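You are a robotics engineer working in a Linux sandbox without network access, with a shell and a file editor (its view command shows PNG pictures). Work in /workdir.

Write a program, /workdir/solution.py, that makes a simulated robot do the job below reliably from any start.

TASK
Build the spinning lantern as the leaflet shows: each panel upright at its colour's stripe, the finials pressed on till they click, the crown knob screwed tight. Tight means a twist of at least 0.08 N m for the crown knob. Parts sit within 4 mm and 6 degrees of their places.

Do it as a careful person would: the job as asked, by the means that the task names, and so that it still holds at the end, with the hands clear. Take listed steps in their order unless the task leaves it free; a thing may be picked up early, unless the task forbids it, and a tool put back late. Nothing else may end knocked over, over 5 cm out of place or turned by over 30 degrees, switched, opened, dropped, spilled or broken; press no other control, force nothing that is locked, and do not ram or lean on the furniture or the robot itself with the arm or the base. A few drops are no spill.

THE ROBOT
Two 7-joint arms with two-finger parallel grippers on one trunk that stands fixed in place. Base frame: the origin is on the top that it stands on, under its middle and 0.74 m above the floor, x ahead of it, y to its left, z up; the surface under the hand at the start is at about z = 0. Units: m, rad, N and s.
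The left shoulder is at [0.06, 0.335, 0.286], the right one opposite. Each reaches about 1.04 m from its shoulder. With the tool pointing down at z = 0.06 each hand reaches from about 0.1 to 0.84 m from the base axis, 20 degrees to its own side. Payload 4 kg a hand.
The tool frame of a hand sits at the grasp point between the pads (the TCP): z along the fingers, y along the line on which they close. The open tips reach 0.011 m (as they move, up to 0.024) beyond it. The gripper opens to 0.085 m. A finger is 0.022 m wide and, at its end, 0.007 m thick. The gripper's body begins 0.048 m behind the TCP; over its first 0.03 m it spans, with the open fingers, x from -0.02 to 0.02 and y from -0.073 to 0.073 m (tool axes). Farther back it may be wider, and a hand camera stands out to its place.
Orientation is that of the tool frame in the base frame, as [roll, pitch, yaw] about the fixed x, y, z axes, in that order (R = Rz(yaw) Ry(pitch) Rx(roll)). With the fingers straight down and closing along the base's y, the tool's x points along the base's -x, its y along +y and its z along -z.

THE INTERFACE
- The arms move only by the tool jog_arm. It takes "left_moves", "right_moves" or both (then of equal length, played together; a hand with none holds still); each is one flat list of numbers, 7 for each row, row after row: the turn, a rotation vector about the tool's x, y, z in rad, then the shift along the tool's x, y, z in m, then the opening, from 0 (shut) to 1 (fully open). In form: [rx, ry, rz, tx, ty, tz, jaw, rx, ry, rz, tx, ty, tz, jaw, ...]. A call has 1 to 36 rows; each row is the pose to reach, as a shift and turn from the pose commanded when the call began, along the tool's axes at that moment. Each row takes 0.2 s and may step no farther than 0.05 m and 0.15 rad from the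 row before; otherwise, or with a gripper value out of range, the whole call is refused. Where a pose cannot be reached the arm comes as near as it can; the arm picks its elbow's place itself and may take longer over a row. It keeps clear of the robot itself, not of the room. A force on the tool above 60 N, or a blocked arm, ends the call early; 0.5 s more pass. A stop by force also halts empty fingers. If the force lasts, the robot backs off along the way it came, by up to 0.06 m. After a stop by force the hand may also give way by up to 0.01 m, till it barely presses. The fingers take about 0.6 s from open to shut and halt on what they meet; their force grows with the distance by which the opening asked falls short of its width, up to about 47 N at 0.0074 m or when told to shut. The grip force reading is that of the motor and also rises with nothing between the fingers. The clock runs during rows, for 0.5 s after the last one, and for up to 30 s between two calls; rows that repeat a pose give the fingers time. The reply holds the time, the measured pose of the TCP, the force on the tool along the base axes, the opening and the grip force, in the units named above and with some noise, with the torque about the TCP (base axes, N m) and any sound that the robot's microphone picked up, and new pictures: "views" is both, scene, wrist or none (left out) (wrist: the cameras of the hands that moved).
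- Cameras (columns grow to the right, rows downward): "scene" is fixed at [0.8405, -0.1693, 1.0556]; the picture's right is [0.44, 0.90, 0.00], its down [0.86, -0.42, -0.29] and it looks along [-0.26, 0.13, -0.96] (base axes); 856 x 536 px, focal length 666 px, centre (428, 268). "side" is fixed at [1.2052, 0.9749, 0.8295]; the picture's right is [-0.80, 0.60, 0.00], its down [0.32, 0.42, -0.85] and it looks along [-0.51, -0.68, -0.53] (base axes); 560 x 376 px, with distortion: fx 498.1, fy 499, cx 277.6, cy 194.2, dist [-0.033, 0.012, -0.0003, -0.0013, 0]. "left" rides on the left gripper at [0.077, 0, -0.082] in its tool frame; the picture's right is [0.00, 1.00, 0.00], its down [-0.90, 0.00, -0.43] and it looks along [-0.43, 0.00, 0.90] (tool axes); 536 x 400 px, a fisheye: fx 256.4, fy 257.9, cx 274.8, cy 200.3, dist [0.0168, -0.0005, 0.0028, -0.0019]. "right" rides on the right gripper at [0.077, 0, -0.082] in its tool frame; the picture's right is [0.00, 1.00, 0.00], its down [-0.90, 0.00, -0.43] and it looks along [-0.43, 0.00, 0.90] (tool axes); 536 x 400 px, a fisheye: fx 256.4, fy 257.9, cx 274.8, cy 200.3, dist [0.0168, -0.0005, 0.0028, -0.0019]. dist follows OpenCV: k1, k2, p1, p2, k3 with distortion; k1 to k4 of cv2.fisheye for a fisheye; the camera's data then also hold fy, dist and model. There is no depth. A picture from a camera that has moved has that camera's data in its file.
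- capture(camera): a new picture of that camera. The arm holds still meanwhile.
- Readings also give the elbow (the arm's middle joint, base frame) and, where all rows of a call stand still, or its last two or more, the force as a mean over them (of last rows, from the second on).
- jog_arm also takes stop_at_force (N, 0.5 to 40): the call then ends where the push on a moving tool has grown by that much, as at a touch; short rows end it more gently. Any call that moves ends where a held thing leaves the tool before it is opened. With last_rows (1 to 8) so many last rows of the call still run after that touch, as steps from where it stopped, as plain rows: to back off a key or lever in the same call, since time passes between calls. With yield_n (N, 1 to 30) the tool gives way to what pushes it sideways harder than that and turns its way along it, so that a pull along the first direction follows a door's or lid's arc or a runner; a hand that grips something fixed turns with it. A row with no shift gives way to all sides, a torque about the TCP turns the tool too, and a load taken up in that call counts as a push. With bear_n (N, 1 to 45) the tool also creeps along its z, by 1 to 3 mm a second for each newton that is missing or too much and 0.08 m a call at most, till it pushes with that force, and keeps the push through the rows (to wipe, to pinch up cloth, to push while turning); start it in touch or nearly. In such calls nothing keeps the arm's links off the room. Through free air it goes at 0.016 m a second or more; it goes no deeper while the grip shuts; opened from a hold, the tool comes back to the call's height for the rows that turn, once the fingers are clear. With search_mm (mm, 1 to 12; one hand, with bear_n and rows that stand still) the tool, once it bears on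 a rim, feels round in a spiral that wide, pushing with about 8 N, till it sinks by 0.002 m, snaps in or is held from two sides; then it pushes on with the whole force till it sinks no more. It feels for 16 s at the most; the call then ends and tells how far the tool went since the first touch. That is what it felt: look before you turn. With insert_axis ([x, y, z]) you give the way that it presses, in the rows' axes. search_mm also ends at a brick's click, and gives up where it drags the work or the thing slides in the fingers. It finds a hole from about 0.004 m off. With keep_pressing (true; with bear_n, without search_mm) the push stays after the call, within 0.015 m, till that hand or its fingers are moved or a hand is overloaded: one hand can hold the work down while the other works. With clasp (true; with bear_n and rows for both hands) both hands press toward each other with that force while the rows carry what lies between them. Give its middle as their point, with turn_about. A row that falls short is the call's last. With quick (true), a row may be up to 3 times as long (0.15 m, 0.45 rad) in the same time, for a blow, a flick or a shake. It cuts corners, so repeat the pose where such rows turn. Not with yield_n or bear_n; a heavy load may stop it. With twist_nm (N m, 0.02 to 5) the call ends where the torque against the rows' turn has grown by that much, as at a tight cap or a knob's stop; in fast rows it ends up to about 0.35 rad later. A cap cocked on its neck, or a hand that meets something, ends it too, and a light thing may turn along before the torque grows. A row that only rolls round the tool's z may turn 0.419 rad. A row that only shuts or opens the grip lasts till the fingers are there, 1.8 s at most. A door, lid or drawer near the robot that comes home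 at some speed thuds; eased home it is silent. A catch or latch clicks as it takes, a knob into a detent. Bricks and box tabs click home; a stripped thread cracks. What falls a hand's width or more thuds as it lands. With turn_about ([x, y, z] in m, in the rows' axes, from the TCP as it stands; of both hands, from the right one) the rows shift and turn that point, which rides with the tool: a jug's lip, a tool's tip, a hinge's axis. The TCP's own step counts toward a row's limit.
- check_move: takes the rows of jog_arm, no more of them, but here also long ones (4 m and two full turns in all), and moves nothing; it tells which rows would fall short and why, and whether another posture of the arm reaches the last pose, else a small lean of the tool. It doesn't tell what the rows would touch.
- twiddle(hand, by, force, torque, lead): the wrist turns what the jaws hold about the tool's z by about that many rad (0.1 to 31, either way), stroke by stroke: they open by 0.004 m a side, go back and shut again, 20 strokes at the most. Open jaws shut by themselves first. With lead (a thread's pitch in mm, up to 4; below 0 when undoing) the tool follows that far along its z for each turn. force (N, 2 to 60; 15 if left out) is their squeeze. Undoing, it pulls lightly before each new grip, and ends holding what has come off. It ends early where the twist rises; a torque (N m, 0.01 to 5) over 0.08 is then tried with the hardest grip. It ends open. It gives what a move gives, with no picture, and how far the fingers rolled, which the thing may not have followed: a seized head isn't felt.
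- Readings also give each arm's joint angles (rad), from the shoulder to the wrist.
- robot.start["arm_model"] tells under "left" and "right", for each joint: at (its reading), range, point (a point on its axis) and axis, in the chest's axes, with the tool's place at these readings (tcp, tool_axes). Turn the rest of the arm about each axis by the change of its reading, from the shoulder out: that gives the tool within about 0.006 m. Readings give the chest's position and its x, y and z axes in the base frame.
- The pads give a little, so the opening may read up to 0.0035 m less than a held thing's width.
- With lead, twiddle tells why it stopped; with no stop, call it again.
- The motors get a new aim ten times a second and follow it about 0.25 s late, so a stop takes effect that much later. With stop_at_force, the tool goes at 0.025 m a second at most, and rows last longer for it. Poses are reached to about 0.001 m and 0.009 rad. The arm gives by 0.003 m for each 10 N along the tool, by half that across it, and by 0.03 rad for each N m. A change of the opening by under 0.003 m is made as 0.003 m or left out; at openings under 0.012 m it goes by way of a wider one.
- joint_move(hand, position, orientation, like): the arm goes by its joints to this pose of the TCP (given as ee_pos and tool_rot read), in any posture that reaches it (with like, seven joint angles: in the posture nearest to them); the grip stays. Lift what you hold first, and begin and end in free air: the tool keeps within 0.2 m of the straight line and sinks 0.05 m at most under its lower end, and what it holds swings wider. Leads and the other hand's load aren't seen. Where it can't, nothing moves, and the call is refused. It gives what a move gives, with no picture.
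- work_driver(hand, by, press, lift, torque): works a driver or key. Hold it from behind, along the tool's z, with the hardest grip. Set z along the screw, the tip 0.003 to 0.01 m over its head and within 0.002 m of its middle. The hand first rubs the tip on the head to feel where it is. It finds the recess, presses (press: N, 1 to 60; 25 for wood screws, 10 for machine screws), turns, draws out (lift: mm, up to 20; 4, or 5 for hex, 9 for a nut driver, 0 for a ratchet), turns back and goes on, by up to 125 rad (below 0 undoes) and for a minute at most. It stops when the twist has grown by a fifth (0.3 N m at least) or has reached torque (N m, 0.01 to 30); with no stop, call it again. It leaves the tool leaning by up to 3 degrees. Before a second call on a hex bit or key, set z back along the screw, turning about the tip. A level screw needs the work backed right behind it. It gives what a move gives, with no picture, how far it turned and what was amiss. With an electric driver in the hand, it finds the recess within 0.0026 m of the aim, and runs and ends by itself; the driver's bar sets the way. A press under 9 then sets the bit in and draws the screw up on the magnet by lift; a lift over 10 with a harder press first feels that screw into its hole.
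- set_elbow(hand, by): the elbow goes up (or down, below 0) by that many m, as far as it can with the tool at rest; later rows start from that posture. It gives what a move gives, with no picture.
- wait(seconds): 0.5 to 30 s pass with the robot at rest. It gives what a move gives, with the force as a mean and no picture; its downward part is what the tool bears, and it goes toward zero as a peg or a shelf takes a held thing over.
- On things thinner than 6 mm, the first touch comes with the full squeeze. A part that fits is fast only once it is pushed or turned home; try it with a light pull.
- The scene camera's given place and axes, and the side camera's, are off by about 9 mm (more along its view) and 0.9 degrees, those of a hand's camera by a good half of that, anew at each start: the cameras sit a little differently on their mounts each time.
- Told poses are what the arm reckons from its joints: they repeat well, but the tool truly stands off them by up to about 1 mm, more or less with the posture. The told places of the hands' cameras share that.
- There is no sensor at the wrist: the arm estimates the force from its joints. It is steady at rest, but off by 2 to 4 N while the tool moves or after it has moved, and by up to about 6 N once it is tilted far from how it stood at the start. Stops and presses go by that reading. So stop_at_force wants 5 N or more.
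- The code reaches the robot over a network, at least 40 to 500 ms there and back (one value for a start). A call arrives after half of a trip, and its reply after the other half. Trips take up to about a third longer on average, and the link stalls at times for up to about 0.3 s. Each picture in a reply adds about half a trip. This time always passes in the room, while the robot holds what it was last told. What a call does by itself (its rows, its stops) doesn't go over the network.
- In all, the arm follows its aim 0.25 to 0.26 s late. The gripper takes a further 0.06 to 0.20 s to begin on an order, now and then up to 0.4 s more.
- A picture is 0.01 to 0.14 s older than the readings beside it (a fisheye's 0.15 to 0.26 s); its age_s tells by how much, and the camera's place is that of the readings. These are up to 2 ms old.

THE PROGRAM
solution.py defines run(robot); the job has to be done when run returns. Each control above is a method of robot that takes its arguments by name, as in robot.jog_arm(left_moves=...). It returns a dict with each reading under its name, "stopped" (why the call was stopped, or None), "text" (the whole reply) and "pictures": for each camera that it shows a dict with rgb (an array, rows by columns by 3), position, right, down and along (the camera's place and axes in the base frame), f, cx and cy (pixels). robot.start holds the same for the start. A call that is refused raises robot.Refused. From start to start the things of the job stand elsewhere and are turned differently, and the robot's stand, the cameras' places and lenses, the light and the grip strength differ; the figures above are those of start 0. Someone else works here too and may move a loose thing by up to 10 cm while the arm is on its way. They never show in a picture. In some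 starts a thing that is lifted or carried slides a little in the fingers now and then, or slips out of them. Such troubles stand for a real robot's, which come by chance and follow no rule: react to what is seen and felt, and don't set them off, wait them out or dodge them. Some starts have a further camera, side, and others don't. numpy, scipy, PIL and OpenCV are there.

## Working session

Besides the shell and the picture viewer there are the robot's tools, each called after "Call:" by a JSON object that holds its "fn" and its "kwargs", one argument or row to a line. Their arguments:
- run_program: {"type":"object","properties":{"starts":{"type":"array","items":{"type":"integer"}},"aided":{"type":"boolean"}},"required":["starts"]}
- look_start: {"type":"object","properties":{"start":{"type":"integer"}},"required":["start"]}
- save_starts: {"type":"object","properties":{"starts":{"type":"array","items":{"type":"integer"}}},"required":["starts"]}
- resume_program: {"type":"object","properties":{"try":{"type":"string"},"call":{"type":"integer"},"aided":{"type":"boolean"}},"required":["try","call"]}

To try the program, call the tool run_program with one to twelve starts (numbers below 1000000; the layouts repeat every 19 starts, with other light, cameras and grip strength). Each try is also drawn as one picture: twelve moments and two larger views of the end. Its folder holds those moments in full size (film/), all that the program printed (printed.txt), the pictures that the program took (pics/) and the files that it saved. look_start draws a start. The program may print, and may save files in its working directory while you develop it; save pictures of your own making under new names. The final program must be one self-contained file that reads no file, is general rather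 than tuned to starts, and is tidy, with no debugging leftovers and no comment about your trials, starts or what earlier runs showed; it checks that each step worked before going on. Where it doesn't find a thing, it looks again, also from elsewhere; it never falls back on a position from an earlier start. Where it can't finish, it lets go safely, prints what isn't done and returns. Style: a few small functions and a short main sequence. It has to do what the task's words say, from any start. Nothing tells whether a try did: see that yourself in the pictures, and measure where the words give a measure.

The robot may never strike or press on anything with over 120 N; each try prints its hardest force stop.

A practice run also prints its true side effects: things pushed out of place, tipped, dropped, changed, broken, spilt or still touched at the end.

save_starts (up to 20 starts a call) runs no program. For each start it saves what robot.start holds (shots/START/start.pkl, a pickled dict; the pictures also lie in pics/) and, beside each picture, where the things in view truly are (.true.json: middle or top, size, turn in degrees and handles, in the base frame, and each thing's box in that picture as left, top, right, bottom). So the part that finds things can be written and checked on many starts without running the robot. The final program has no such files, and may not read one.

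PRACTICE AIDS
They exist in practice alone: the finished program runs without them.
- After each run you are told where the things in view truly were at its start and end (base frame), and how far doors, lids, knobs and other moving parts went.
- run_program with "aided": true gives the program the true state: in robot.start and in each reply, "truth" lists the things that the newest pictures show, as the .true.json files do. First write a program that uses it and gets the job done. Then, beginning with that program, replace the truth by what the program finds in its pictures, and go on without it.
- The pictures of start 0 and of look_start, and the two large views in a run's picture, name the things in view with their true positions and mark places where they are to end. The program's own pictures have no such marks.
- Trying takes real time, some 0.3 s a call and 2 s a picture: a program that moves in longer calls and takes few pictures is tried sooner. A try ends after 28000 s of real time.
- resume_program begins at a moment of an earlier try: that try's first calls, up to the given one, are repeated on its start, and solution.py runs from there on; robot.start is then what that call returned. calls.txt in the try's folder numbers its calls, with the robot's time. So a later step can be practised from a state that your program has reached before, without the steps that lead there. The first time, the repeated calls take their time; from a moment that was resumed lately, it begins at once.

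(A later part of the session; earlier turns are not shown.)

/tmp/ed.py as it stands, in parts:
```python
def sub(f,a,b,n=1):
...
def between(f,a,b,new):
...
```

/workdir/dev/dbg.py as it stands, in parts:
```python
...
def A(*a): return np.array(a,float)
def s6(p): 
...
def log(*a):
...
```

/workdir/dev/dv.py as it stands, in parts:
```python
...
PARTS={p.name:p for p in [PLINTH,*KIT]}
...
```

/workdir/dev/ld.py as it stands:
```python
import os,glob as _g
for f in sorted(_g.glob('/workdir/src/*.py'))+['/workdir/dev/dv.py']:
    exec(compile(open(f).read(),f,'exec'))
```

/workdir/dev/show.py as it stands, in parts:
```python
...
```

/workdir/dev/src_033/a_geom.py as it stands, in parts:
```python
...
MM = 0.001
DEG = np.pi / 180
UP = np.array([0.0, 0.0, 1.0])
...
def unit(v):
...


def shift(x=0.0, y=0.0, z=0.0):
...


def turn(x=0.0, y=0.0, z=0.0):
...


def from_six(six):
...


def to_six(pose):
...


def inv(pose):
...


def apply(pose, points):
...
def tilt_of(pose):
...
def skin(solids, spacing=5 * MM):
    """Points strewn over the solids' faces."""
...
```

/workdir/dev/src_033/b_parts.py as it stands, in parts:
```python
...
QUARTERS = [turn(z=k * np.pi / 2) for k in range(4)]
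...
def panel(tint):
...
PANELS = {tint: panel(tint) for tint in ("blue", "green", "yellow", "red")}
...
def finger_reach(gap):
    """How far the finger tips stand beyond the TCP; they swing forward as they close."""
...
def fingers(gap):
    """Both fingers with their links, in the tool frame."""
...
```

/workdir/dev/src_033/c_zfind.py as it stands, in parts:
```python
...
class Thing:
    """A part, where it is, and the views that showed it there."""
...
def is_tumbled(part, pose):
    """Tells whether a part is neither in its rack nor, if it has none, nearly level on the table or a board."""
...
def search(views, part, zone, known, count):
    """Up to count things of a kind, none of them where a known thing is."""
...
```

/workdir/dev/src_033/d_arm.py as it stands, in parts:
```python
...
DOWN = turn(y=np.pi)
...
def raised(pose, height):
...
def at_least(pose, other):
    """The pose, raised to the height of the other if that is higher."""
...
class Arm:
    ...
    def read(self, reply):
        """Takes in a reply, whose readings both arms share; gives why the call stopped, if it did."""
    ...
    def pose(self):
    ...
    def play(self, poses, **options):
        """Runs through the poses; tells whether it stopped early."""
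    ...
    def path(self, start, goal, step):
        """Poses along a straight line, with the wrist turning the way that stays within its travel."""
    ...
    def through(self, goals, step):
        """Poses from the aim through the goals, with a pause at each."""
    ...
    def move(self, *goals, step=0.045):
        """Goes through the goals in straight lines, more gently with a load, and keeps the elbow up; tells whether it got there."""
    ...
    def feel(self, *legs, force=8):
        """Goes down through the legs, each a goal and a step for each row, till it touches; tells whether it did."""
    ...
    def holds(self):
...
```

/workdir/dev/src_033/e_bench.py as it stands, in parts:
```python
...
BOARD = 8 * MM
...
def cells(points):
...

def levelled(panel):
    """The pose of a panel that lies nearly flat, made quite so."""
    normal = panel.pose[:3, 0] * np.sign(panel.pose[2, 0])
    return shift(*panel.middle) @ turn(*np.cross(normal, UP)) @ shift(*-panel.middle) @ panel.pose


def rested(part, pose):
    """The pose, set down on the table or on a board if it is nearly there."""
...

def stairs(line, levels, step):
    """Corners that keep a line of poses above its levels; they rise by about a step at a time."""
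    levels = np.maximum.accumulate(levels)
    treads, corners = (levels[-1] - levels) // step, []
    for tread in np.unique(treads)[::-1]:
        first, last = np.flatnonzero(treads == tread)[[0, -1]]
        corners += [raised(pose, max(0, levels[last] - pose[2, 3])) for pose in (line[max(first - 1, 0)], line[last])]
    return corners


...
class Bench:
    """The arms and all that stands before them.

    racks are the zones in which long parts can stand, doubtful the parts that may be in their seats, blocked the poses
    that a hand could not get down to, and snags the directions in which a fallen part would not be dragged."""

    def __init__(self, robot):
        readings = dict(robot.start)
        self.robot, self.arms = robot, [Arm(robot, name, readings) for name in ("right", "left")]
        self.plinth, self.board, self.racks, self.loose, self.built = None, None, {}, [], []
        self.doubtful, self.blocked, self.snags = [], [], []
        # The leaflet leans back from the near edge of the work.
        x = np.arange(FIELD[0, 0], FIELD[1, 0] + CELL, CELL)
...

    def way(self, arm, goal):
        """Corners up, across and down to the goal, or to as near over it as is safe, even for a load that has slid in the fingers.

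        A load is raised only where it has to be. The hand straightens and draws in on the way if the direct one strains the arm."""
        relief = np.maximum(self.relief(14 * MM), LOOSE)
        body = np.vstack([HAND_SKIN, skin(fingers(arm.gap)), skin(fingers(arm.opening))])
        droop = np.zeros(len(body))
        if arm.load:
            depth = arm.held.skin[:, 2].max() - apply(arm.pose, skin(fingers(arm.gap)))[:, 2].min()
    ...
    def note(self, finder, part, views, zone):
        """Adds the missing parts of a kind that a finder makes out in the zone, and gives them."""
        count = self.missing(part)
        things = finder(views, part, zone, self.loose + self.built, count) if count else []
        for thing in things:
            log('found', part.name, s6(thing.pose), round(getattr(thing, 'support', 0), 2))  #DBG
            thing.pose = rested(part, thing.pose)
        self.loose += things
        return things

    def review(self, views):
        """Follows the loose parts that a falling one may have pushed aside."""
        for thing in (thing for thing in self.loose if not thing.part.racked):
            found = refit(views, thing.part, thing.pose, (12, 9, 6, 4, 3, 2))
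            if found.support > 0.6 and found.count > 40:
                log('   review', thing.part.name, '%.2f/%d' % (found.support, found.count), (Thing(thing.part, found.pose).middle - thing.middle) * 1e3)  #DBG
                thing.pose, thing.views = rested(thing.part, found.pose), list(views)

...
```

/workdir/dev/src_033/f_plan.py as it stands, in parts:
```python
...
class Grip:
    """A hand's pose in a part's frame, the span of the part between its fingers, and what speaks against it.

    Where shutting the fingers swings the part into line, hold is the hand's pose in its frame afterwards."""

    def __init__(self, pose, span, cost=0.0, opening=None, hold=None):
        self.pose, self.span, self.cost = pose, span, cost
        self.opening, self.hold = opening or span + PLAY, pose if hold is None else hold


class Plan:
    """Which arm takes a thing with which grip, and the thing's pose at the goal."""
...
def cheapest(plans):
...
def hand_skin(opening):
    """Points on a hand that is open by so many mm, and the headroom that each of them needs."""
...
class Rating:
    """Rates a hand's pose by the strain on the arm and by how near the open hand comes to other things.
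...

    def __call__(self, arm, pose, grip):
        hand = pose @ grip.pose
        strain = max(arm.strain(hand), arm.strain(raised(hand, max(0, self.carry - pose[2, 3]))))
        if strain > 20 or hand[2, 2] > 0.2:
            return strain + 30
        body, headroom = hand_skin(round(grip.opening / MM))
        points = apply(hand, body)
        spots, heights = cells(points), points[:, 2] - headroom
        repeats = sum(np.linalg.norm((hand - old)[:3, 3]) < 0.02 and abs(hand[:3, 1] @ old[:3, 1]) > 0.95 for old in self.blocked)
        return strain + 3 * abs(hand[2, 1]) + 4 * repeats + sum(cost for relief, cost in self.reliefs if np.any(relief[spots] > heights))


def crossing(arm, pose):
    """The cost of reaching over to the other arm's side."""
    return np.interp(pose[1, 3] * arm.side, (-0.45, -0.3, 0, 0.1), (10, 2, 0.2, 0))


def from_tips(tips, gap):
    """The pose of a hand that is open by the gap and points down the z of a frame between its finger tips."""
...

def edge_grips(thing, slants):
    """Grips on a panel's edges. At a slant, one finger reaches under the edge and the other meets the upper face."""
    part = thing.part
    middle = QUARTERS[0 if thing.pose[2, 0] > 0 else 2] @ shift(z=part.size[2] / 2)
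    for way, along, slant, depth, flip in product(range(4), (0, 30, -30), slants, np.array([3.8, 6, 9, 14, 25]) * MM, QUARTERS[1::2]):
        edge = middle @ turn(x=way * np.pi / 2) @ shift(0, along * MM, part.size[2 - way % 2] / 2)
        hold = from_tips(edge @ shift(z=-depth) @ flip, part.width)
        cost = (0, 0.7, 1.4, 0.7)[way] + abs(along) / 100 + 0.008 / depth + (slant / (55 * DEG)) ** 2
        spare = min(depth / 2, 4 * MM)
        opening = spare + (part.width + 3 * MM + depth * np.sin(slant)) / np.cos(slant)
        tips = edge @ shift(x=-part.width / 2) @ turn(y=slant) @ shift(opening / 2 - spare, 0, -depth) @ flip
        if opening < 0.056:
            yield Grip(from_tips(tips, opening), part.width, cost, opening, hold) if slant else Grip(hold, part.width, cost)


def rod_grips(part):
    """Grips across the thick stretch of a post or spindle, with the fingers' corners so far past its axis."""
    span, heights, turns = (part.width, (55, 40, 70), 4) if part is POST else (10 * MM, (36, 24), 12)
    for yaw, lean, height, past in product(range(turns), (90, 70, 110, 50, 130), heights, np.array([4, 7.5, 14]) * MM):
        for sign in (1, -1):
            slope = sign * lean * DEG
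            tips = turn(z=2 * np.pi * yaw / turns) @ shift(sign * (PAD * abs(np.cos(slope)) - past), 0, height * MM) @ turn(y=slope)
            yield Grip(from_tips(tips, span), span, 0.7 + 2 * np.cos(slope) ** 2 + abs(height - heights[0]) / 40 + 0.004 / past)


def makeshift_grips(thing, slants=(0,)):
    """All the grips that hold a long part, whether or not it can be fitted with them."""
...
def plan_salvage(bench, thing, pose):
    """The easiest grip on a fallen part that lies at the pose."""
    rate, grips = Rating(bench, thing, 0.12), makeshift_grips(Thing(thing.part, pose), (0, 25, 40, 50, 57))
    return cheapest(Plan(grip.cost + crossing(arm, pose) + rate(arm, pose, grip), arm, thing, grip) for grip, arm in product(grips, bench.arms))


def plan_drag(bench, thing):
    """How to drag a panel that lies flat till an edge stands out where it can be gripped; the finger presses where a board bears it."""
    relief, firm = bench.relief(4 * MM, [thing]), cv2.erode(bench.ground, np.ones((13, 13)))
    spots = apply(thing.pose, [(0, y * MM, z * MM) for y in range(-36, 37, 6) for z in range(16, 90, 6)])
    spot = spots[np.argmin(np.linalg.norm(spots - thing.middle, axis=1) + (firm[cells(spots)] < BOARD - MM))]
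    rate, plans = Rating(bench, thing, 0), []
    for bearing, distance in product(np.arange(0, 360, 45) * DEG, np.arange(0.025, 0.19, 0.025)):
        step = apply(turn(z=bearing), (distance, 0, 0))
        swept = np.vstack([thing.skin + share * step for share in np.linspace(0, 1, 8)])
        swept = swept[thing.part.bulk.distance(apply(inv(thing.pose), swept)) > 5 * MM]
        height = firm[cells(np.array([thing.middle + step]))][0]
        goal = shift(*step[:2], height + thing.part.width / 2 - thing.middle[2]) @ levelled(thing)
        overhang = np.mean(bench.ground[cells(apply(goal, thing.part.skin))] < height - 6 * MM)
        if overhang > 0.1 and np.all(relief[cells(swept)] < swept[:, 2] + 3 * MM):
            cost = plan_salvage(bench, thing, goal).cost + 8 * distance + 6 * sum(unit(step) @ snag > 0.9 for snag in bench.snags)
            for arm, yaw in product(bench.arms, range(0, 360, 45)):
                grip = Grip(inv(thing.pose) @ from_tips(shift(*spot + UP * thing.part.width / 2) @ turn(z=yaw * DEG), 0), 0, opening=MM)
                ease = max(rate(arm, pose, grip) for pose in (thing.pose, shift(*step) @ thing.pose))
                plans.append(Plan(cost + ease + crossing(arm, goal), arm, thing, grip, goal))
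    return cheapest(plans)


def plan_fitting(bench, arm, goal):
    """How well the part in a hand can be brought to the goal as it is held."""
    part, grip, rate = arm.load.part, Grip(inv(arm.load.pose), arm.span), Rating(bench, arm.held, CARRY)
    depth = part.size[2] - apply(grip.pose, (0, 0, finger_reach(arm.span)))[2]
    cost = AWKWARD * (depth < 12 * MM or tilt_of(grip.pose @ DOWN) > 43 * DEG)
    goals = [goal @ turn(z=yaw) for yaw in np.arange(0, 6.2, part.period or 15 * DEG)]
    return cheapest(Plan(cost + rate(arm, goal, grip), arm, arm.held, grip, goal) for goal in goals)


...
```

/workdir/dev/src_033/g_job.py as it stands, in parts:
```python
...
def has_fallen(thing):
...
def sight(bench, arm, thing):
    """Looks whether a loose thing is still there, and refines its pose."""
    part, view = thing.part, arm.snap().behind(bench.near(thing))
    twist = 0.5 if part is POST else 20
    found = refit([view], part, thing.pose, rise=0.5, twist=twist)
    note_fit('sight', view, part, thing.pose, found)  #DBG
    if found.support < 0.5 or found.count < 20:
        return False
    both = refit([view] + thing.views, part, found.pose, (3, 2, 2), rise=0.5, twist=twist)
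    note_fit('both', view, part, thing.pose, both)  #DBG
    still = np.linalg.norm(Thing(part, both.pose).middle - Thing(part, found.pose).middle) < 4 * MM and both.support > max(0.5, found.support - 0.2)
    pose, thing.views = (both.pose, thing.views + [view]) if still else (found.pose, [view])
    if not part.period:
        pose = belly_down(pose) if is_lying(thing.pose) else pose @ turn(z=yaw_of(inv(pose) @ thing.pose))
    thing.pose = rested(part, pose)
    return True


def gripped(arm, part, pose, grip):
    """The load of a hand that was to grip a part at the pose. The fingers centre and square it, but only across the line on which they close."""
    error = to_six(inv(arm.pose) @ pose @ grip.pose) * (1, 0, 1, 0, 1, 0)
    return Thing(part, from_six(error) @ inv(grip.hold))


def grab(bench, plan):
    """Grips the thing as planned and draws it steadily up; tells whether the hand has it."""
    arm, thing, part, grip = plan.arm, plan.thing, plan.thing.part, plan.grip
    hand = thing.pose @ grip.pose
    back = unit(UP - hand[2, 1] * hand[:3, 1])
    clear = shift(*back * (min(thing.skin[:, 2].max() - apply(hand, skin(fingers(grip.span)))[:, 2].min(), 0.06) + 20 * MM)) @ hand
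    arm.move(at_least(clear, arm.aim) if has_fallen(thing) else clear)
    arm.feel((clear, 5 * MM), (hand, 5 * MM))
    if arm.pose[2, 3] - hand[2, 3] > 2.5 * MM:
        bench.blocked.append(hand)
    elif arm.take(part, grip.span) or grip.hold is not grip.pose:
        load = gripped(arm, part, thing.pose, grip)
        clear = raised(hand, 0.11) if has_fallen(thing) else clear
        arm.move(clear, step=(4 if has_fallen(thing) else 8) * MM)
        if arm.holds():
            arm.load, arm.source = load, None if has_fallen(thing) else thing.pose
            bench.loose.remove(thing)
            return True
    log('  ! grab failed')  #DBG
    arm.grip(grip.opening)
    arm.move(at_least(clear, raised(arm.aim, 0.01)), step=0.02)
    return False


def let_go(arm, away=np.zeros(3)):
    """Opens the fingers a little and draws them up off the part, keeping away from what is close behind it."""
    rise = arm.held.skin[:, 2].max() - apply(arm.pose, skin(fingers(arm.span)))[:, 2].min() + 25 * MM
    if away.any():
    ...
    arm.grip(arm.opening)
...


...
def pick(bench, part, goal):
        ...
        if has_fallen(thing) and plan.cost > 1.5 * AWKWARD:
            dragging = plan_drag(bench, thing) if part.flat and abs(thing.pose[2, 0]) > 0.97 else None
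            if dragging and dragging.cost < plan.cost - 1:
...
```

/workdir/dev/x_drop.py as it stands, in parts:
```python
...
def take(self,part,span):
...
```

```bash
cd /workdir && sed -n 440,452p runs/033_start105/log.txt | cut -c1-190;  sed -n 495,500p runs/033_start105/log.txt | cut -c1-190; sed -n 511,517p runs/033_start105/log.txt | cut -c1-190; grep -n "view" runs/033_start105/log.txt | sed -n '66,83p' | tr '\n' ' '; python3 dev/show.py 480 3 033:105:66:raw 033:105:69:raw 033:105:70:raw 033:105:74:raw 033:105:77:raw 033:105:80:raw
```

```text
PICK green panel left cost 14.42 grip [-18.4 51.7 22.5 | 25.9 87.3 -25.9] open 23 own 3.4 hold [0.0 67.4 22.5 | 69.3 69.3 -69.3] at [560.0 -47.5 12.9 | -49.5 69.1 65.6] goal False
    r #252 play12  t 557.0 p [ 0.3396 -0.3599  0.3596] err [-0.4 -0.1 0.4 | 0.2 0.0 0.2] gap 0.0148 0.0 F [ 0.6  1.2 -1.3] q6 1.5 q7 0.0 ey -0.35 sw -0.07 tw 0.1  
    l #253 play16  t 561.2 p [0.53   0.1036 0.2103] err [0.3 -0.8 0.9 | 0.1 -0.3 -0.0] gap 0.0232 0.1 F [-0.4  0.5 -1.7] q6 1.3 q7 0.8 ey 0.19 sw -0.08 tw -0.7  
    l #254 play12  t 564.4 p [ 0.5159 -0.0173  0.0941] err [0.2 0.7 1.0 | -0.3 -0.2 0.1] gap 0.0232 0.2 F [-0.6 -0.7  0.5] q6 0.4 q7 0.5 ey 0.09 sw -0.19 tw -0.2  
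  view 69 left
  fit sight green panel v69 sup 0.79/241 d [0.3 -2.0 0.6 | 0.2 0.9 -0.0] at [562.1 -47.4 12.6 | -50.0 69.9 65.2]
  fit both green panel v69 sup 0.85/1015 d [-0.5 -0.1 -0.1 | 0.0 1.1 -0.8] at [560.1 -47.7 13.4 | -50.6 69.6 64.6]
    l #256 play2  t 566.1 p [ 0.4974 -0.0095  0.0937] err [-0.4 0.6 1.2 | -0.2 0.0 0.2] gap 0.0232 0.0 F [ 1.2 -1.6  0.2] q6 0.3 q7 0.5 ey 0.09 sw -0.22 tw -0.1  
    l #257 play14 {'stop_at_force': 8} t 569.6 p [ 0.5161 -0.0167  0.0364] err [-0.2 0.3 0.7 | -0.2 0.0 0.2] gap 0.0232 0.1 F [ 1.4 -0.5  0.1] q6 0.2 q7 0.4 ey 0.05 sw -0.28 tw 0.1  
    l #258 play1  t 570.8 p [ 0.5156 -0.0167  0.0367] err [-0.1 0.5 0.2 | 0.3 -0.1 0.1] gap 0.0 32.6 F [ 0.6 -0.3  1.8] q6 0.2 q7 0.4 ey 0.04 sw -0.30 tw 0.1  
    l #259 play29  t 577.3 p [ 0.516  -0.0171  0.1468] err [0.1 0.0 0.3 | 0.3 -0.0 0.1] gap 0.0 32.8 F [-1.   1.  -1.4] q6 0.5 q7 0.6 ey 0.12 sw -0.15 tw -0.3  
  ! grab failed
    l #260 play1  t 578.6 p [ 0.516  -0.0171  0.1466] err [0.1 0.1 0.4 | 0.2 -0.0 0.1] gap 0.0228 0.0 F [-0.9  1.  -1.4] q6 0.5 q7 0.6 ey 0.12 sw -0.15 tw -0.3  
DRAG right cost 9.93 [ 70.7107 -70.7107  -0.    ]
    r #288 play11  t 682.2 p [ 0.5945 -0.0067  0.0894] err [-0.0 -0.0 0.9 | -0.2 -0.1 0.3] gap 0.0 34.8 F [0.5 1.1 0.5] q6 1.1 q7 0.3 ey -0.15 sw 0.04 tw 0.2  
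    r #289 play18 {'stop_at_force': 6} t 686.2 p [ 0.595  -0.0067  0.046 ] err [0.3 0.3 0.1 | -0.2 -0.0 0.3] gap 0.0 34.5 F [0.9 1.9 1.7] q6 1.0 q7 0.3 ey -0.14 sw 0.04 tw 0.2 TOUCH row 16 {
    r #290 play18 {'bear_n': 6} t 690.6 p [ 0.6694 -0.0801  0.0311] err [0.0 0.0 0.0 | 0.0 0.0 -0.0] gap 0.0 32.5 F [-4.2  2.2  7.7] q6 1.1 q7 0.4 ey -0.19 sw 0.03 tw 0.4  
      TEXT right joints allow a turn about the tool's z of: [3.84, -2.967] [-0.28, -0.2, -0.23]
    r #291 play2  t 691.8 p [ 0.67   -0.0823  0.0666] err [-1.1 2.0 4.5 | -0.2 0.0 -0.1] gap 0.0 34.5 F [ 0.2  0.  -0.4] q6 1.2 q7 0.4 ey -0.19 sw 0.03 tw 0.4  
DRAG right cost 13.36 [ 53.033 -53.033  -0.   ]
    r #298 play9  t 723.1 p [ 0.6046 -0.0423  0.0701] err [0.4 -0.7 -0.0 | 0.2 -0.1 0.1] gap 0.0 34.3 F [ 0.5 -0.3  0.6] q6 1.1 q7 0.3 ey -0.17 sw 0.03 tw 0.3  
    r #299 play15 {'stop_at_force': 6} t 726.5 p [ 0.6048 -0.0422  0.04  ] err [0.6 -0.6 -0.1 | 0.2 -0.1 0.2] gap 0.0 34.3 F [ 0.6 -0.2  1.6] q6 1.0 q7 0.3 ey -0.16 sw 0.02 tw 0.3 TOUCH row 
    r #300 play14 {'bear_n': 6} t 730.1 p [ 0.6621 -0.0986  0.0311] err [1.2 -1.2 8.8 | 0.3 0.1 0.1] gap 0.0 32.8 F [-0.9  3.4  5.9] q6 1.1 q7 0.4 ey -0.20 sw 0.02 tw 0.4  
    r #301 play2  t 731.2 p [ 0.6623 -0.1005  0.0678] err [0.0 0.0 0.0 | -0.0 -0.0 -0.0] gap 0.0 34.7 F [ 1.1  0.7 -1.4] q6 1.1 q7 0.4 ey -0.20 sw 0.01 tw 0.4  
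      TEXT right joints allow a turn about the tool's z of: [3.84, -2.967] [-0.13, -0.03, -0.12]
    r #302 play9  t 733.8 p [ 0.5983 -0.1204  0.2095] err [-0.5 -0.8 0.5 | -0.1 -0.1 -0.0] gap 0.0 34.3 F [0.9 2.  0.2] q6 1.3 q7 -0.3 ey -0.21 sw 0.14 tw -0.4  
432:  view 66 right 435:  view 67 right 437:  view 68 right 444:  view 69 left 458:  view 70 right 460:  view 71 right 462:  view 72 right 463:   review roof frame 0.81/302 [-2.8655  0.4549 -2.149 ] 464:   review crown knob 0.61/47 [-7.9357 -1.0396 -0.939 ] 471:  view 73 left 485:  view 74 right 487:  view 75 right 489:  view 76 right 490:   review roof frame 0.80/320 [-0.1467  0.1956 -2.3888] 491:   review crown knob 0.63/48 [-0.2651  0.0616 -0.4106] 502:  view 77 right 504:  view 78 right 506:  view 79 right 
```

View /tmp/a.png

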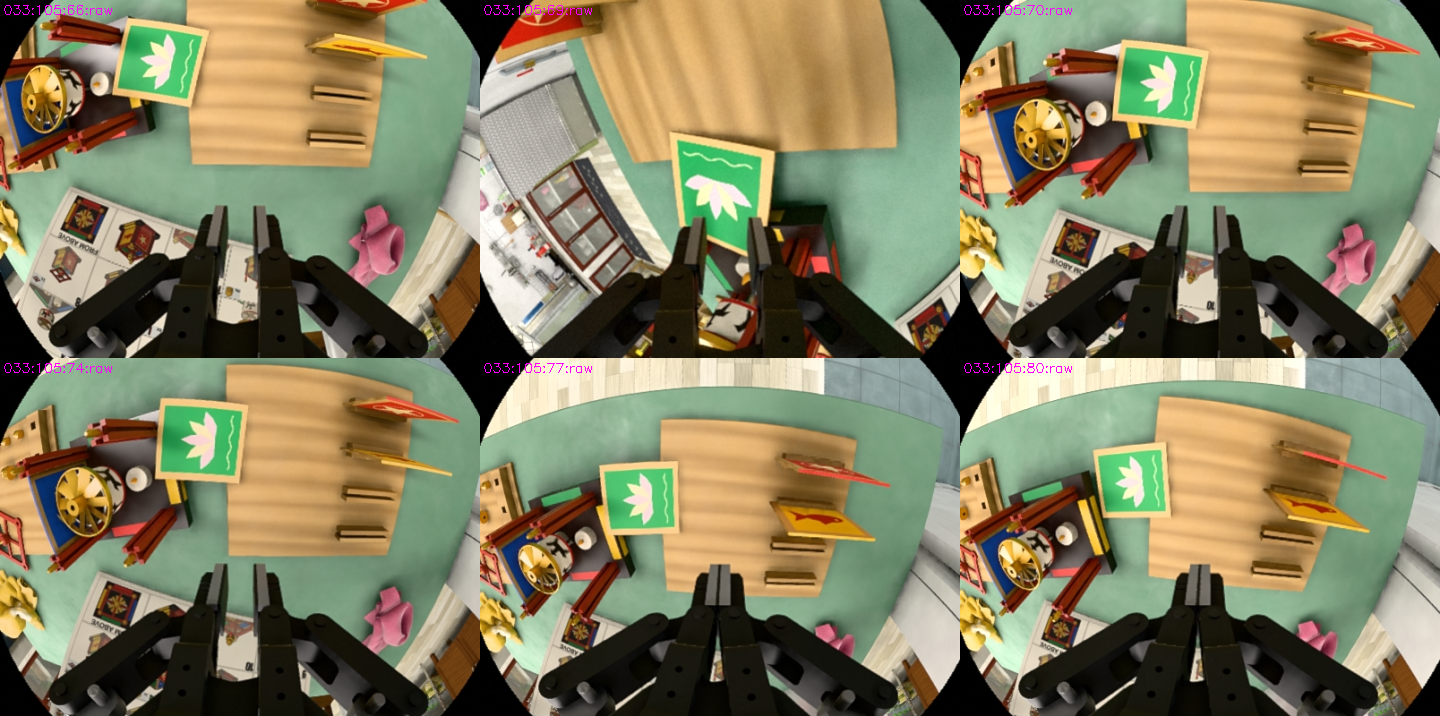

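```bash
cd /workdir && cat > /tmp/h3.py <<'EOF'
exec(open('/workdir/dev/ld.py').read())
import re
def p6(a): return from_six(np.r_[np.array(a[:3])*MM,np.array(a[3:])*DEG])
num=lambda s:[float(x) for x in re.findall(r'-?\d+\.\d*',s)]
for d in sorted(glob.glob('runs/01[789]_*')+glob.glob('runs/02[0-9]_*')+glob.glob('runs/03[0-9]_*')):
    L=open(d+'/log.txt').read().split('\n')
    for i,l in enumerate(L):
        if l.startswith('PICK') and 'panel' in l and 'goal False' in l and 'hold' in l:
            g,h,at=(p6(num(re.search(k+r' \[(.*?)\]',l).group(1))) for k in ('grip','hold',' at'))
            blk=[]
            for m in L[i+1:]:
                if m.startswith(('PICK','found','HANDOVER','STEP')) or 'fit shown' in m: break
                blk.append(m)
            cost=float(re.search(r'cost ([\d.]+)',l).group(1))
            if blk and blk[0].startswith('DRAG'):
                b=[m for m in blk if 'bear_n' in m][0]; nx=[m for m in L[i+1:] if m.startswith('found')][:1]
                mv=(Thing(PANELS['red'],p6(num(nx[0])[:6])).middle-Thing(PANELS['red'],at).middle)*1e3 if nx else None
                print(d[5:],'   ',blk[0][:52],'tilt %.0f'%(np.arccos(abs(at[2,0]))/DEG),re.search(r'F \[.*?\]',b).group(0),'moved',None if mv is None else mv.round()); continue
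            if cost>20: continue
            k=[j for j,m in enumerate(blk) if 'stop_at_force' in m]
            if not k: continue
            gaps=[re.search(r'gap ([\d.]+) ([\d.]+)',m).group(1) for m in blk[k[0]:] if ' gap ' in m][:3]
            slant=np.arccos(np.clip(g[:3,2]@h[:3,2],-1,1))/DEG; tip=apply(h,(0,0,finger_reach(.003)))*1e3
            depth=min(49-abs(tip[1]),105-tip[2],tip[2])
            print(d[5:],'cost %.1f slant %.0f depth %.0f tilt %.0f lean %.0f'%(cost,slant,depth,np.arccos(abs(at[2,0]))/DEG,tilt_of(at@g@DOWN)/DEG),'tipz %.0f'%(apply(at,tip*MM)[2]*1e3),gaps,'TOUCH' if 'TOUCH' in blk[k[0]] else '','FAIL' if any('grab failed' in m for m in blk) else 'ok')
EOF
python3 /tmp/h3.py | cut -c1-170
```

```text
017_start0 cost 3.1 slant 55 depth 23 tilt 24 lean 11 tipz 39 ['0.0468', '0.0468', '0.0468'] TOUCH FAIL
017_start0 cost 3.4 slant 42 depth 14 tilt 24 lean 24 tipz 44 ['0.0228', '0.0135', '0.0027']  ok
017_start3 cost 5.9 slant 73 depth 9 tilt 16 lean 24 tipz 15 ['0.0499', '0.0', '0.0']  FAIL
017_start3 cost 5.8 slant 65 depth 9 tilt 17 lean 30 tipz 16 ['0.0346', '0.0', '0.0']  FAIL
017_start3 cost 7.9 slant 55 depth 6 tilt 17 lean 38 tipz 16 ['0.0198', '0.008', '0.0029']  ok
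017_start7 cost 4.0 slant 65 depth 14 tilt 19 lean 9 tipz 29 ['0.0448', '0.0', '0.0']  FAIL
017_start7 cost 4.3 slant 55 depth 14 tilt 17 lean 20 tipz 25 ['0.0316', '0.0184', '0.0024']  ok
018_start44     DRAG right cost 22.05 [ 53.033 -53.033  -0.   ] tilt 11 F [-0.1  0.7  3.1] moved [ 4. -4. -3.]
018_start44 cost 11.9 slant 57 depth 9 tilt 11 lean 32 tipz 17 ['0.026', '0.026', '0.026']  FAIL
018_start44     DRAG right cost 8.02 [-53.033 -53.033  -0.   ] tilt 10 F [0.1 1.8 2.1] moved [-1. -1. -2.]
018_start44     DRAG right cost 7.56 [-53.033 -53.033  -0.   ] tilt 11 F [ 1.   1.7 -0.3] moved [-2. -2. -5.]
018_start44     DRAG right cost 7.35 [-53.033 -53.033  -0.   ] tilt 10 F [ 0.2 -0.1  2.1] moved [-1. -2. -2.]
018_start44     DRAG right cost 7.72 [-53.033 -53.033  -0.   ] tilt 10 F [ 0.9  1.8 -0.5] moved [-2. -4. -3.]
018_start44     DRAG right cost 8.99 [-53.033 -53.033  -0.   ] tilt 10 F [0.9 1.3 2.1] moved [-1. -2. -3.]
018_start44 cost 7.6 slant 57 depth 14 tilt 10 lean 32 tipz 22 ['0.034', '0.0177', '0.0027']  ok
021_start46 cost 4.9 slant 57 depth 23 tilt 35 lean 2 tipz 44 ['0.0511', '0.026', '0.0029']  ok
022_start36 cost 4.5 slant 57 depth 14 tilt 0 lean 33 tipz 30 ['0.0338', '0.0198', '0.0027']  ok
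023_start23 cost 2.6 slant 40 depth 9 tilt 54 lean 4 tipz 78 ['0.018', '0.018', '0.018'] TOUCH FAIL
023_start23 cost 6.6 slant 40 depth 9 tilt 54 lean 4 tipz 78 ['0.018', '0.018', '0.018'] TOUCH FAIL
023_start23 cost 10.6 slant 40 depth 9 tilt 54 lean 4 tipz 78 ['0.018', '0.018', '0.018'] TOUCH FAIL
023_start23 cost 11.3 slant 0 depth 19 tilt 54 lean 36 tipz 65 ['0.0152', '0.0152', '0.0149'] TOUCH FAIL
023_start23 cost 10.9 slant 57 depth 19 tilt 54 lean 21 tipz 65 ['0.0508', '0.0508', '0.0508'] TOUCH FAIL
023_start23 cost 14.6 slant 40 depth 9 tilt 54 lean 4 tipz 78 ['0.0167', '0.0167', '0.0167'] TOUCH FAIL
023_start23 cost 15.3 slant 0 depth 19 tilt 54 lean 36 tipz 65 ['0.0139', '0.0139', '0.0139'] TOUCH FAIL
023_start23 cost 14.9 slant 57 depth 19 tilt 54 lean 21 tipz 65 ['0.0508', '0.0508', '0.0508'] TOUCH FAIL
023_start23 cost 18.6 slant 40 depth 9 tilt 54 lean 4 tipz 78 ['0.0167', '0.0167', '0.0167']  FAIL
023_start23 cost 18.9 slant 57 depth 19 tilt 54 lean 21 tipz 65 ['0.0508', '0.0508', '0.0508'] TOUCH FAIL
023_start23 cost 19.2 slant 40 depth 25 tilt 53 lean 3 tipz 65 ['0.0307', '0.0112', '0.0028']  ok
024_start22 cost 2.8 slant 25 depth 14 tilt 62 lean 3 tipz 81 ['0.0147', '0.0056', '0.0028']  ok
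024_start22     DRAG right cost 21.57 [125.   0.  -0.] tilt 1 F [-3.8  0.5  4.6] moved [122.   1.  -1.]
024_start22     DRAG right cost 19.54 [17.6777 17.6777 -0.    ] tilt 2 F [-1.8 -3.6  6. ] moved [21. 19. -2.]
024_start22     DRAG right cost 15.34 [-17.6777  17.6777  -0.    ] tilt 1 F [ 2.2 -3.4  4. ] moved [-17.  20.  -0.]
024_start22     DRAG right cost 19.72 [ 17.6777 -17.6777  -0.    ] tilt 1 F [-3.2  3.4  5.9] moved [ 20. -19.  -2.]
024_start22     DRAG right cost 15.17 [-17.6777  17.6777  -0.    ] tilt 1 F [ 4.2 -3.1  5.3] moved [-18.  19.  -1.]
024_start22     DRAG right cost 15.18 [  0. -25.  -0.] tilt 1 F [1.2 5.7 5.5] moved [  1. -27.  -2.]
024_start22     DRAG right cost 14.80 [-0. 25. -0.] tilt 2 F [-0.4 -4.4  5.9] moved [ 0. 28. -1.]
024_start22     DRAG right cost 14.72 [ -0. -25.  -0.] tilt 1 F [0.5 5.5 5.4] moved [  1. -26.  -1.]
024_start22     DRAG right cost 16.14 [ 0. 25. -0.] tilt 1 F [ 0.9 -5.4  6.1] moved [ 2. 28. -2.]
024_start22     DRAG right cost 16.61 [  0. -25.  -0.] tilt 1 F [0.2 5.6 4.6] moved [  1. -27.  -1.]
024_start22     DRAG right cost 17.30 [-0. 25. -0.] tilt 1 F [ 1.1 -4.6  6.8] moved [ 1. 27. -2.]
024_start22     DRAG right cost 18.20 [ -0. -25.  -0.] tilt 1 F [0.4 5.2 4.3] moved [  1. -28.  -2.]
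024_start22     DRAG right cost 17.63 [-0. 25. -0.] tilt 1 F [ 0.9 -4.7  5.9] moved [ 2. 28. -2.]
026_start72     DRAG right cost 9.37 [175.   0.  -0.] tilt 0 F [-1.2 -1.8  5.9] moved None
026_start96 cost 5.2 slant 57 depth 6 tilt 14 lean 31 tipz 22 ['0.0227', '0.0', '0.0']  FAIL
026_start96 cost 4.1 slant 57 depth 23 tilt 13 lean 21 tipz 31 ['0.054', '0.0288', '0.0028']  ok
029_start90 cost 3.2 slant 57 depth 25 tilt 17 lean 22 tipz 179 ['0.0531', '0.0', '0.0']  FAIL
030_start90     DRAG right cost 7.44 [100.   0.  -0.] tilt 0 F [-5.8 -0.3  4.1] moved [98.  0. -0.]
030_start90 cost 6.6 slant 57 depth 4 tilt 0 lean 33 tipz 10 ['0.0188', '0.0083', '0.0033']  ok
031_start83     DRAG right cost 12.02 [  0. -50.   0.] tilt 5 F [0.  6.2 6.1] moved None
032_start83 cost 4.5 slant 57 depth 22 tilt 6 lean 31 tipz 140 ['0.053', '0.0204', '0.0027']  ok
033_start105 cost 14.4 slant 57 depth 6 tilt 11 lean 31 tipz 20 ['0.0232', '0.0', '0.0']  FAIL
033_start105 cost 13.5 slant 57 depth 6 tilt 11 lean 32 tipz 19 ['0.0228', '0.0', '0.0']  FAIL
033_start105     DRAG right cost 9.93 [ 70.7107 -70.7107  -0.    ] tilt 11 F [-4.2  2.2  7.7] moved [ 11. -13.  -2.]
033_start105     DRAG right cost 13.36 [ 53.033 -53.033  -0.   ] tilt 9 F [-0.9  3.4  5.9] moved [ 13. -10. -10.]
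```

```bash
cd /workdir && cat dev/x_drop.py; cat > /tmp/e2.py <<'EOF'
exec(open('/tmp/ed.py').read())
# bench: panels come to rest on the relief
between('src/e_bench.py','def levelled(panel):','def stairs(','''def laid(panel, relief):
    """The pose in which a panel that lies nearly flat comes to rest on the relief."""
    under = np.c_[(panel.skin - panel.middle)[:, :2], relief[cells(panel.skin)]]
    planes = ConvexHull(np.vstack([under, -UP])).equations
    plane = max(planes[planes[:, 2] > 0.01], key=lambda plane: plane[3] / plane[2])
    normal, height = panel.pose[:3, 0] * np.sign(panel.pose[2, 0]), panel.part.width / 2 - plane[3] / plane[2]
    return shift(*panel.middle[:2], height) @ turn(*np.cross(normal, plane[:3])) @ shift(*-panel.middle) @ panel.pose


def lies_flat(thing, tilt):
    return thing.part.flat and abs(thing.pose[2, 0]) > np.cos(tilt * DEG)


''')
sub('src/e_bench.py','''    def way(self, arm, goal):''','''    def update(self, thing, pose):
        """Notes a loose thing's pose, set down on what is under it if it is nearly there."""
        thing.pose, lowest = pose, apply(pose, thing.part.bulk.points)[:, 2].min()
        error = lowest - (BOARD if lowest > BOARD / 2 else 0)
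        if abs(error) < 3 * MM and (is_tumbled(thing.part, pose) or not thing.part.racked):
            thing.pose = raised(pose, -error)
        if lies_flat(thing, 25):
            resting = laid(thing, self.relief(0, [thing]))
            if np.abs(apply(resting, thing.part.skin) - apply(pose, thing.part.skin)).max() < 5 * MM:
                thing.pose = resting

    def way(self, arm, goal):''')
sub('src/e_bench.py','thing.pose = rested(part, thing.pose)','self.update(thing, thing.pose)')
sub('src/e_bench.py','''                thing.pose, thing.views = rested(thing.part, found.pose), list(views)''','''                self.update(thing, found.pose)
                thing.views = list(views)''')
sub('src/g_job.py','thing.pose = rested(part, pose)','bench.update(thing, pose)')
# grips
sub('src/f_plan.py','''    Where shutting the fingers swings the part into line, hold is the hand's pose in its frame afterwards."""

    def __init__(self, pose, span, cost=0.0, opening=None, hold=None):
        self.pose, self.span, self.cost = pose, span, cost
''','''    Where taking the part swings it into line, hold is the hand's pose in its frame afterwards; path leads to where the fingers shut."""

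    def __init__(self, pose, span, cost=0.0, opening=None, hold=None, sweep=()):
        self.pose, self.span, self.cost, self.path = pose, span, cost, [pose, *sweep]
''')
between('src/f_plan.py','    def __call__(self, arm, pose, grip):','def crossing(','''    def __call__(self, arm, pose, grip):
        lifted, cost = raised(pose @ grip.path[-1], max(0, self.carry - pose[2, 3])), 0
        for step in grip.path:
            cost = cost if cost > 18 else max(cost, self.rate(arm, pose @ step, lifted, grip.opening))
        return cost

    def rate(self, arm, hand, lifted, opening):
        strain = max(arm.strain(hand), arm.strain(lifted))
        if strain > 20 or hand[2, 2] > 0.2:
            return strain + 30
        body, headroom = hand_skin(round(opening / MM))
        points = apply(hand, body)
        spots, heights = cells(points), points[:, 2] - headroom
        repeats = sum(np.linalg.norm((hand - old)[:3, 3]) < 0.02 and abs(hand[:3, 1] @ old[:3, 1]) > 0.95 for old in self.blocked)
        return strain + 3 * abs(hand[2, 1]) + 4 * repeats + sum(cost for relief, cost in self.reliefs if np.any(relief[spots] > heights))


''')
between('src/f_plan.py','def edge_grips(thing, slants):','def rod_grips(','''def edges(panel, places):
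    """Frames at places along a panel's edges, with x out of its upper face and z outward, each with the panel's length behind it and a cost."""
    size = panel.part.size
    middle = QUARTERS[0 if panel.pose[2, 0] > 0 else 2] @ shift(z=size[2] / 2)
    for way, along in product(range(4), places):
        length = size[2 - way % 2]
        yield middle @ turn(x=way * np.pi / 2) @ shift(0, along * MM, length / 2), length, (0, 0.7, 1.4, 0.7)[way] + abs(along) / 100


def edge_grips(panel, slants):
    """Grips on a panel's edges. At a slant, one finger reaches under the edge and the other meets the upper face."""
    width = panel.part.width
    for (edge, _, cost), slant, depth, flip in product(edges(panel, (0, 30, -30)), slants, np.array([9, 14, 25]) * MM, QUARTERS[1::2]):
        hold = from_tips(edge @ shift(z=-depth) @ flip, width)
        cost += 0.008 / depth + (slant / (55 * DEG)) ** 2 * max(1, 0.014 / depth) ** 2
        opening = 4 * MM + (width + 3 * MM + depth * np.sin(slant)) / np.cos(slant)
        tips = edge @ shift(x=-width / 2) @ turn(y=slant) @ shift(opening / 2 - 4 * MM, 0, -depth) @ flip
        if opening < 0.056:
            yield Grip(from_tips(tips, opening), width, cost, opening, hold) if slant else Grip(hold, width, cost)


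def scoop_grips(panel):
    """Grips on an edge with little room under it: one finger tips the panel up about its far edge, and the hand then slides down over it."""
    width, places = panel.part.width, (0, 13, -13, 26, -26, 37, -37)
    for (edge, length, cost), slant, under, flip in product(edges(panel, places), (57 * DEG, 68 * DEG), (2 * MM, 4 * MM, 7 * MM), QUARTERS[1::2]):
        opening = (under + width + 6 * MM) / np.cos(slant)
        hand = from_tips(shift(-width / 2 - under, 0, 5 * MM) @ turn(y=slant) @ shift(x=opening / 2) @ flip, opening)
        arc = [(length - 5 * MM * share, slant * share) for share in np.linspace(0, 1, 6)] + [(length - 20 * MM, slant)]
        sweep = [edge @ shift(radius * np.sin(angle), 0, radius * np.cos(angle) - length - 11 * MM) @ hand for radius, angle in arc]
        yield Grip(edge @ hand, width, cost + slant + 0.006 / under, opening, from_tips(edge @ shift(z=-21 * MM) @ flip, width), sweep)


''')
sub('src/f_plan.py','''    rate, grips = Rating(bench, thing, 0.12), makeshift_grips(Thing(thing.part, pose), (0, 25, 40, 50, 57))
''','''    rate, fallen = Rating(bench, thing, 0.1), Thing(thing.part, pose)
    grips = makeshift_grips(fallen, (0, 25, 40, 50, 57)) + (list(scoop_grips(fallen)) if lies_flat(fallen, 25) else [])
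''')
between('src/f_plan.py','def plan_drag(bench, thing):','def plan_fitting(','''def plan_drag(bench, thing):
    """How to drag a panel that lies flat on a board, by a finger on its middle, till an edge stands out where it can be gripped."""
    relief, firm = bench.relief(4 * MM, [thing]), cv2.erode(bench.ground, np.ones((13, 13))) > BOARD - MM
    rate, plans = Rating(bench, thing, 0), []
    for bearing, distance in product(np.arange(0, 360, 45) * DEG, np.arange(0.025, 0.19, 0.025)):
        step = apply(turn(z=bearing), (distance, 0, 0))
        swept = np.vstack([thing.skin + share * step for share in np.linspace(0, 1, 8)])
        swept = swept[thing.part.bulk.distance(apply(inv(thing.pose), swept)) > 5 * MM]
        goal, overhang = shift(*step) @ thing.pose, np.mean(bench.ground[cells(thing.skin + step)] < MM)
        if overhang > 0.1 and firm[cells(np.array([thing.middle + step]))] and np.all(relief[cells(swept)] < swept[:, 2] + 3 * MM):
            cost = plan_salvage(bench, thing, goal).cost + 8 * distance + 6 * sum(unit(step) @ snag > 0.9 for snag in bench.snags)
            for arm, yaw in product(bench.arms, range(0, 360, 45)):
                grip = Grip(inv(thing.pose) @ from_tips(shift(*thing.middle + UP * thing.part.width / 2) @ turn(z=yaw * DEG), 0), 0, opening=MM)
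                ease = max(rate(arm, pose, grip) for pose in (thing.pose, goal))
                plans.append(Plan(cost + ease + crossing(arm, goal), arm, thing, grip, goal))
    return cheapest(plans)


''')
sub('src/g_job.py','if part.flat and abs(thing.pose[2, 0]) > 0.97 else None','if lies_flat(thing, 2) else None')
sub('src/g_job.py','error = to_six(inv(arm.pose) @ pose @ grip.pose)','error = to_six(inv(arm.pose) @ pose @ grip.path[-1])')
between('src/g_job.py','def grab(bench, plan):','def let_go(','''def reach_in(arm, pose, grip):
    """Brings the open hand down to a part at the pose, and along the grip's path; tells whether it got there."""
    hand, scoop = pose @ grip.pose, len(grip.path) > 1
    arm.feel((raised(hand, -3 * MM * scoop), 5 * MM))
    if arm.pose[2, 3] - hand[2, 3] > 2.5 * MM:
        return False
    if scoop:
        arm.play(arm.through([arm.pose @ inv(grip.pose) @ step for step in grip.path[1:]], 8 * MM), stop_at_force=15)
    return True


def grab(bench, plan):
    """Grips the thing as planned and draws it steadily up; tells whether the hand has it."""
    arm, thing, part, grip = plan.arm, plan.thing, plan.thing.part, plan.grip
    hand, fallen = thing.pose @ grip.pose, has_fallen(thing)
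    back = unit(UP - hand[2, 1] * hand[:3, 1])
    clear = shift(*back * (min(thing.skin[:, 2].max() - apply(hand, skin(fingers(grip.span)))[:, 2].min(), 0.06) + 20 * MM)) @ hand
    arm.move(*[at_least(clear, arm.aim)] * fallen, clear)
    reached = reach_in(arm, thing.pose, grip)
    if reached and (arm.take(part, grip.span) or grip.hold is not grip.pose):
        load = gripped(arm, part, thing.pose, grip)
        clear = at_least(raised(arm.aim, 0.03), raised(hand, 0.11)) if fallen else clear
        arm.move(clear, step=(4 if fallen else 8) * MM)
        if arm.holds():
            arm.load, arm.source = load, None if fallen else thing.pose
            bench.loose.remove(thing)
            return True
    log('  ! grab failed')  #DBG
    bench.blocked += [hand] * (fallen or not reached)
    arm.grip(grip.opening)
    arm.move(at_least(clear, raised(arm.aim, 0.01)), step=0.02)
    return False


''')
sub('src/e_bench.py','''blocked the poses
    that a hand could not get down to,''','''blocked the poses
    in which a hand could not take a part,''')
EOF
python3 /tmp/e2.py; grep -n "rested\|levelled" -r src dev/*.py
```

```text
# harness: drops long parts on purpose, to practise picking them up again (no lantern is built)
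ORDER=[9,5,10,2]; TRIALS=1
_take=Arm.take
SHOOT=[False]
def take(self,part,span):
    if SHOOT[0]: self.snap()
    r=_take(self,part,span)
    if SHOOT[0]: self.snap()
    return r
Arm.take=take
def drop(bench,arm,rng,seat,gentle):
    part=arm.load.part; goal=bench.plinth.pose@seat.pose
    far=bench.board[1,3]+.06 if part.flat else bench.plinth.pose[1,3]+.3
    near=bench.plinth.pose[1,3]+(-.08 if part.flat else .08)
    p=A(rng.uniform(.5,.62),rng.uniform(*sorted((far,near))),0)
    if gentle and part.flat: p[1]=bench.board[1,3]+.12
    hand=raised(hand_pose(p,np.pi+rng.uniform(-1.2,1.2)),arm.pose[2,3]-arm.held.skin[:,2].min()+(0.02 if gentle else rng.uniform(.05,.14)))
    bench.travel(arm,hand); check_hold(arm); log('DROP',part.name,s6(arm.held.pose)); arm.load=None; arm.grip(.05); arm.move(raised(arm.aim,.03))
    bench.look_for(part,arm.pose[:3,3])
def build(bench):
    bench.survey(); bench.seats=leaflet(bench); rng=np.random.default_rng(int(abs(bench.plinth.pose[0,3])*1e7))
    for k,i in enumerate(ORDER):
        seat=bench.seats[i]; part=seat.part; goal=bench.plinth.pose@seat.pose; log('STEP',i,part.name,'call',CALLS[0],'wall %.0f'%(time.time()-T0))
        try:
            SHOOT[0]=False; plan=pick(bench,part,goal); src=plan.thing.pose
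            for t in range(TRIALS):
                drop(bench,plan.arm,rng,seat,k==2); SHOOT[0]=True
                plan=pick(bench,part,goal); log('SALVAGED',part.name)
            a=plan.arm; a.source=min((src@turn(z=y) for y in (0,np.pi)),key=lambda s:a.strain(s@inv(a.load.pose))); put_back(bench,a)
        except (Trouble,Slip) as t:
            log('FAILED',part.name,repr(t))
            for a in bench.arms:
                if a.load: a.load=None; a.grip(.04)
```

```bash
cd /workdir && cat > /tmp/e3.py <<'EOF'
exec(open('/tmp/ed.py').read())
between('src/g_job.py','def reach_in(','    reached = reach_in','''def reach_in(arm, clear, hand, grip):
    """Brings the open hand down by way of the clear pose, and on along the grip's path; tells whether it got there."""
    scoop = len(grip.path) > 1
    arm.feel((clear, 5 * MM), (raised(hand, -3 * MM * scoop), 5 * MM))
    if arm.pose[2, 3] - hand[2, 3] > 2.5 * MM:
        return False
    if scoop:
        arm.play(arm.through([arm.pose @ inv(grip.pose) @ step for step in grip.path[1:]], 8 * MM), stop_at_force=15)
    return True


def grab(bench, plan):
    """Grips the thing as planned and draws it steadily up; tells whether the hand has it."""
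    arm, thing, part, grip = plan.arm, plan.thing, plan.thing.part, plan.grip
    hand, fallen = thing.pose @ grip.pose, has_fallen(thing)
    back = unit(UP - hand[2, 1] * hand[:3, 1])
    clear = shift(*back * (min(thing.skin[:, 2].max() - apply(hand, skin(fingers(grip.span)))[:, 2].min(), 0.06) + 20 * MM)) @ hand
    arm.move(at_least(clear, arm.aim) if fallen else clear)
''')
sub('src/g_job.py','reached = reach_in(arm, thing.pose, grip)','reached = reach_in(arm, clear, hand, grip)')
EOF
python3 /tmp/e3.py; cat > /tmp/p7.py <<'EOF'
exec(open('/workdir/dev/ld.py').read())
import re,zlib,time
def p6(a): return from_six(np.r_[np.array(a[:3])*MM,np.array(a[3:])*DEG])
class R: start=dict(left_ee_pos=A(.34,.36,.36),left_tool_rot=A(3.14,0,0),right_ee_pos=A(.34,-.36,.36),right_tool_rot=A(3.14,0,0))
def mk(f):
    d=pickle.loads(zlib.decompress(open(f,'rb').read())); b=Bench(R); T=[Thing(PARTS[n],p) for n,p in d['things']]
    b.loose,b.built=T[:d['nloose']],T[d['nloose']:]; b.plinth=b.built[0]; b.ground=d['ground'].astype(np.float32); b.board=d['board']
    for a,e in zip(b.arms,d['arms']): a.__dict__.update(e)
    return b
def desc(p,pose):
    g=p.grip; h=pose@g.pose
    return '%s cost %.1f own %.1f %s open %.0f lean %.0f tips %s'%(p.arm.name,p.cost,g.cost,'SCOOP' if len(g.path)>1 else 'wedge',g.opening*1e3,tilt_of(h@DOWN)/DEG,(apply(h,(0,0,.024))*1e3).round())
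if __name__=='__main__':
  for f,c,a in [('033_start105/state10','green',(560.0,-47.5,11.5,-49.5,69.1,65.6)),('033_start105/state10','green',(574.2,-49.1,11.6,-68.8,-54.4,-79.7)),('033_start105/state10','green',(589.2,-51.6,11.1,-66.8,-56.9,-77.5)),('033_start105/state10','green',(606,-55,13.3,-72.0,-74.5,-64.9)),
              ('031_start83/state11','yellow',(592.3,-28.0,6.4,105.1,-27.9,106.7)),('031_start83/state11','yellow',(560,-130,9.5,0,90,0)),('031_start83/state11','yellow',(640,-150,9.5,0,91,0))]:
    b=mk('runs/'+f+'.pkz'); P=PANELS[c]; b.loose=[t for t in b.loose if t.part is not P]; t=Thing(P,p6(a)); b.update(t,t.pose); b.loose.append(t)
    t0=time.time(); p=plan_salvage(b,t,t.pose); print(f,s6(t.pose),'tilt %.1f>%.1f'%(np.arccos(abs(p6(a)[2,0]))/DEG,np.arccos(min(1,abs(t.pose[2,0])))/DEG),'\n   ',desc(p,t.pose),'%.1fs'%(time.time()-t0))
    if lies_flat(t,2) and p.cost>12:
        t0=time.time(); q=plan_drag(b,t); print('    drag',q and (q.cost,(q.goal-t.pose)[:2,3],desc(plan_salvage(b,t,q.goal),q.goal)),'%.1fs'%(time.time()-t0))
EOF
OMP_NUM_THREADS=1 python3 /tmp/p7.py
```

```text
033_start105/state10 [560.0 -47.5 12.9 | -49.50 69.10 65.60] tilt 11.5>11.5 
    right cost 5.5 own 2.7 SCOOP open 43 lean 28 tips [605.  -5.  18.] 0.7s
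033_start105/state10 [574.2 -49.1 12.1 | -68.80 -54.40 -79.70] tilt 11.4>11.4 
    left cost 5.4 own 3.8 SCOOP open 35 lean 22 tips [540. -28.  17.] 0.6s
033_start105/state10 [589.2 -51.6 11.4 | -66.80 -56.90 -77.50] tilt 10.8>10.8 
    left cost 5.8 own 3.6 SCOOP open 35 lean 22 tips [555. -22.  18.] 0.6s
033_start105/state10 [606.0 -55.0 12.2 | -72.00 -74.50 -64.90] tilt 5.8>5.8 
    left cost 21.7 own 0.0 wedge open 15 lean 96 tips [625.   7.   6.] 0.5s
031_start83/state11 [592.3 -28.0 5.1 | 104.47 -27.94 107.40] tilt 5.0>5.1 
    right cost 22.2 own 1.5 wedge open 33 lean 46 tips [624. -76.   1.] 0.5s
031_start83/state11 [560.0 -130.0 9.5 | 0.00 90.00 0.00] tilt 0.0>0.0 
    right cost 21.9 own 2.1 wedge open 54 lean 33 tips [ 612. -144.   -4.] 0.5s
    drag (np.float64(5.821334532372737), array([0.018, 0.018]), 'right cost 5.6 own 3.5 SCOOP open 35 lean 22 tips [643. -75.  10.]') 4.1s
031_start83/state11 [640.0 -150.0 11.3 | 0.00 91.00 0.00] tilt 1.0>1.0 
    right cost 4.6 own 3.0 SCOOP open 43 lean 22 tips [ 718. -184.    8.] 0.5s
```

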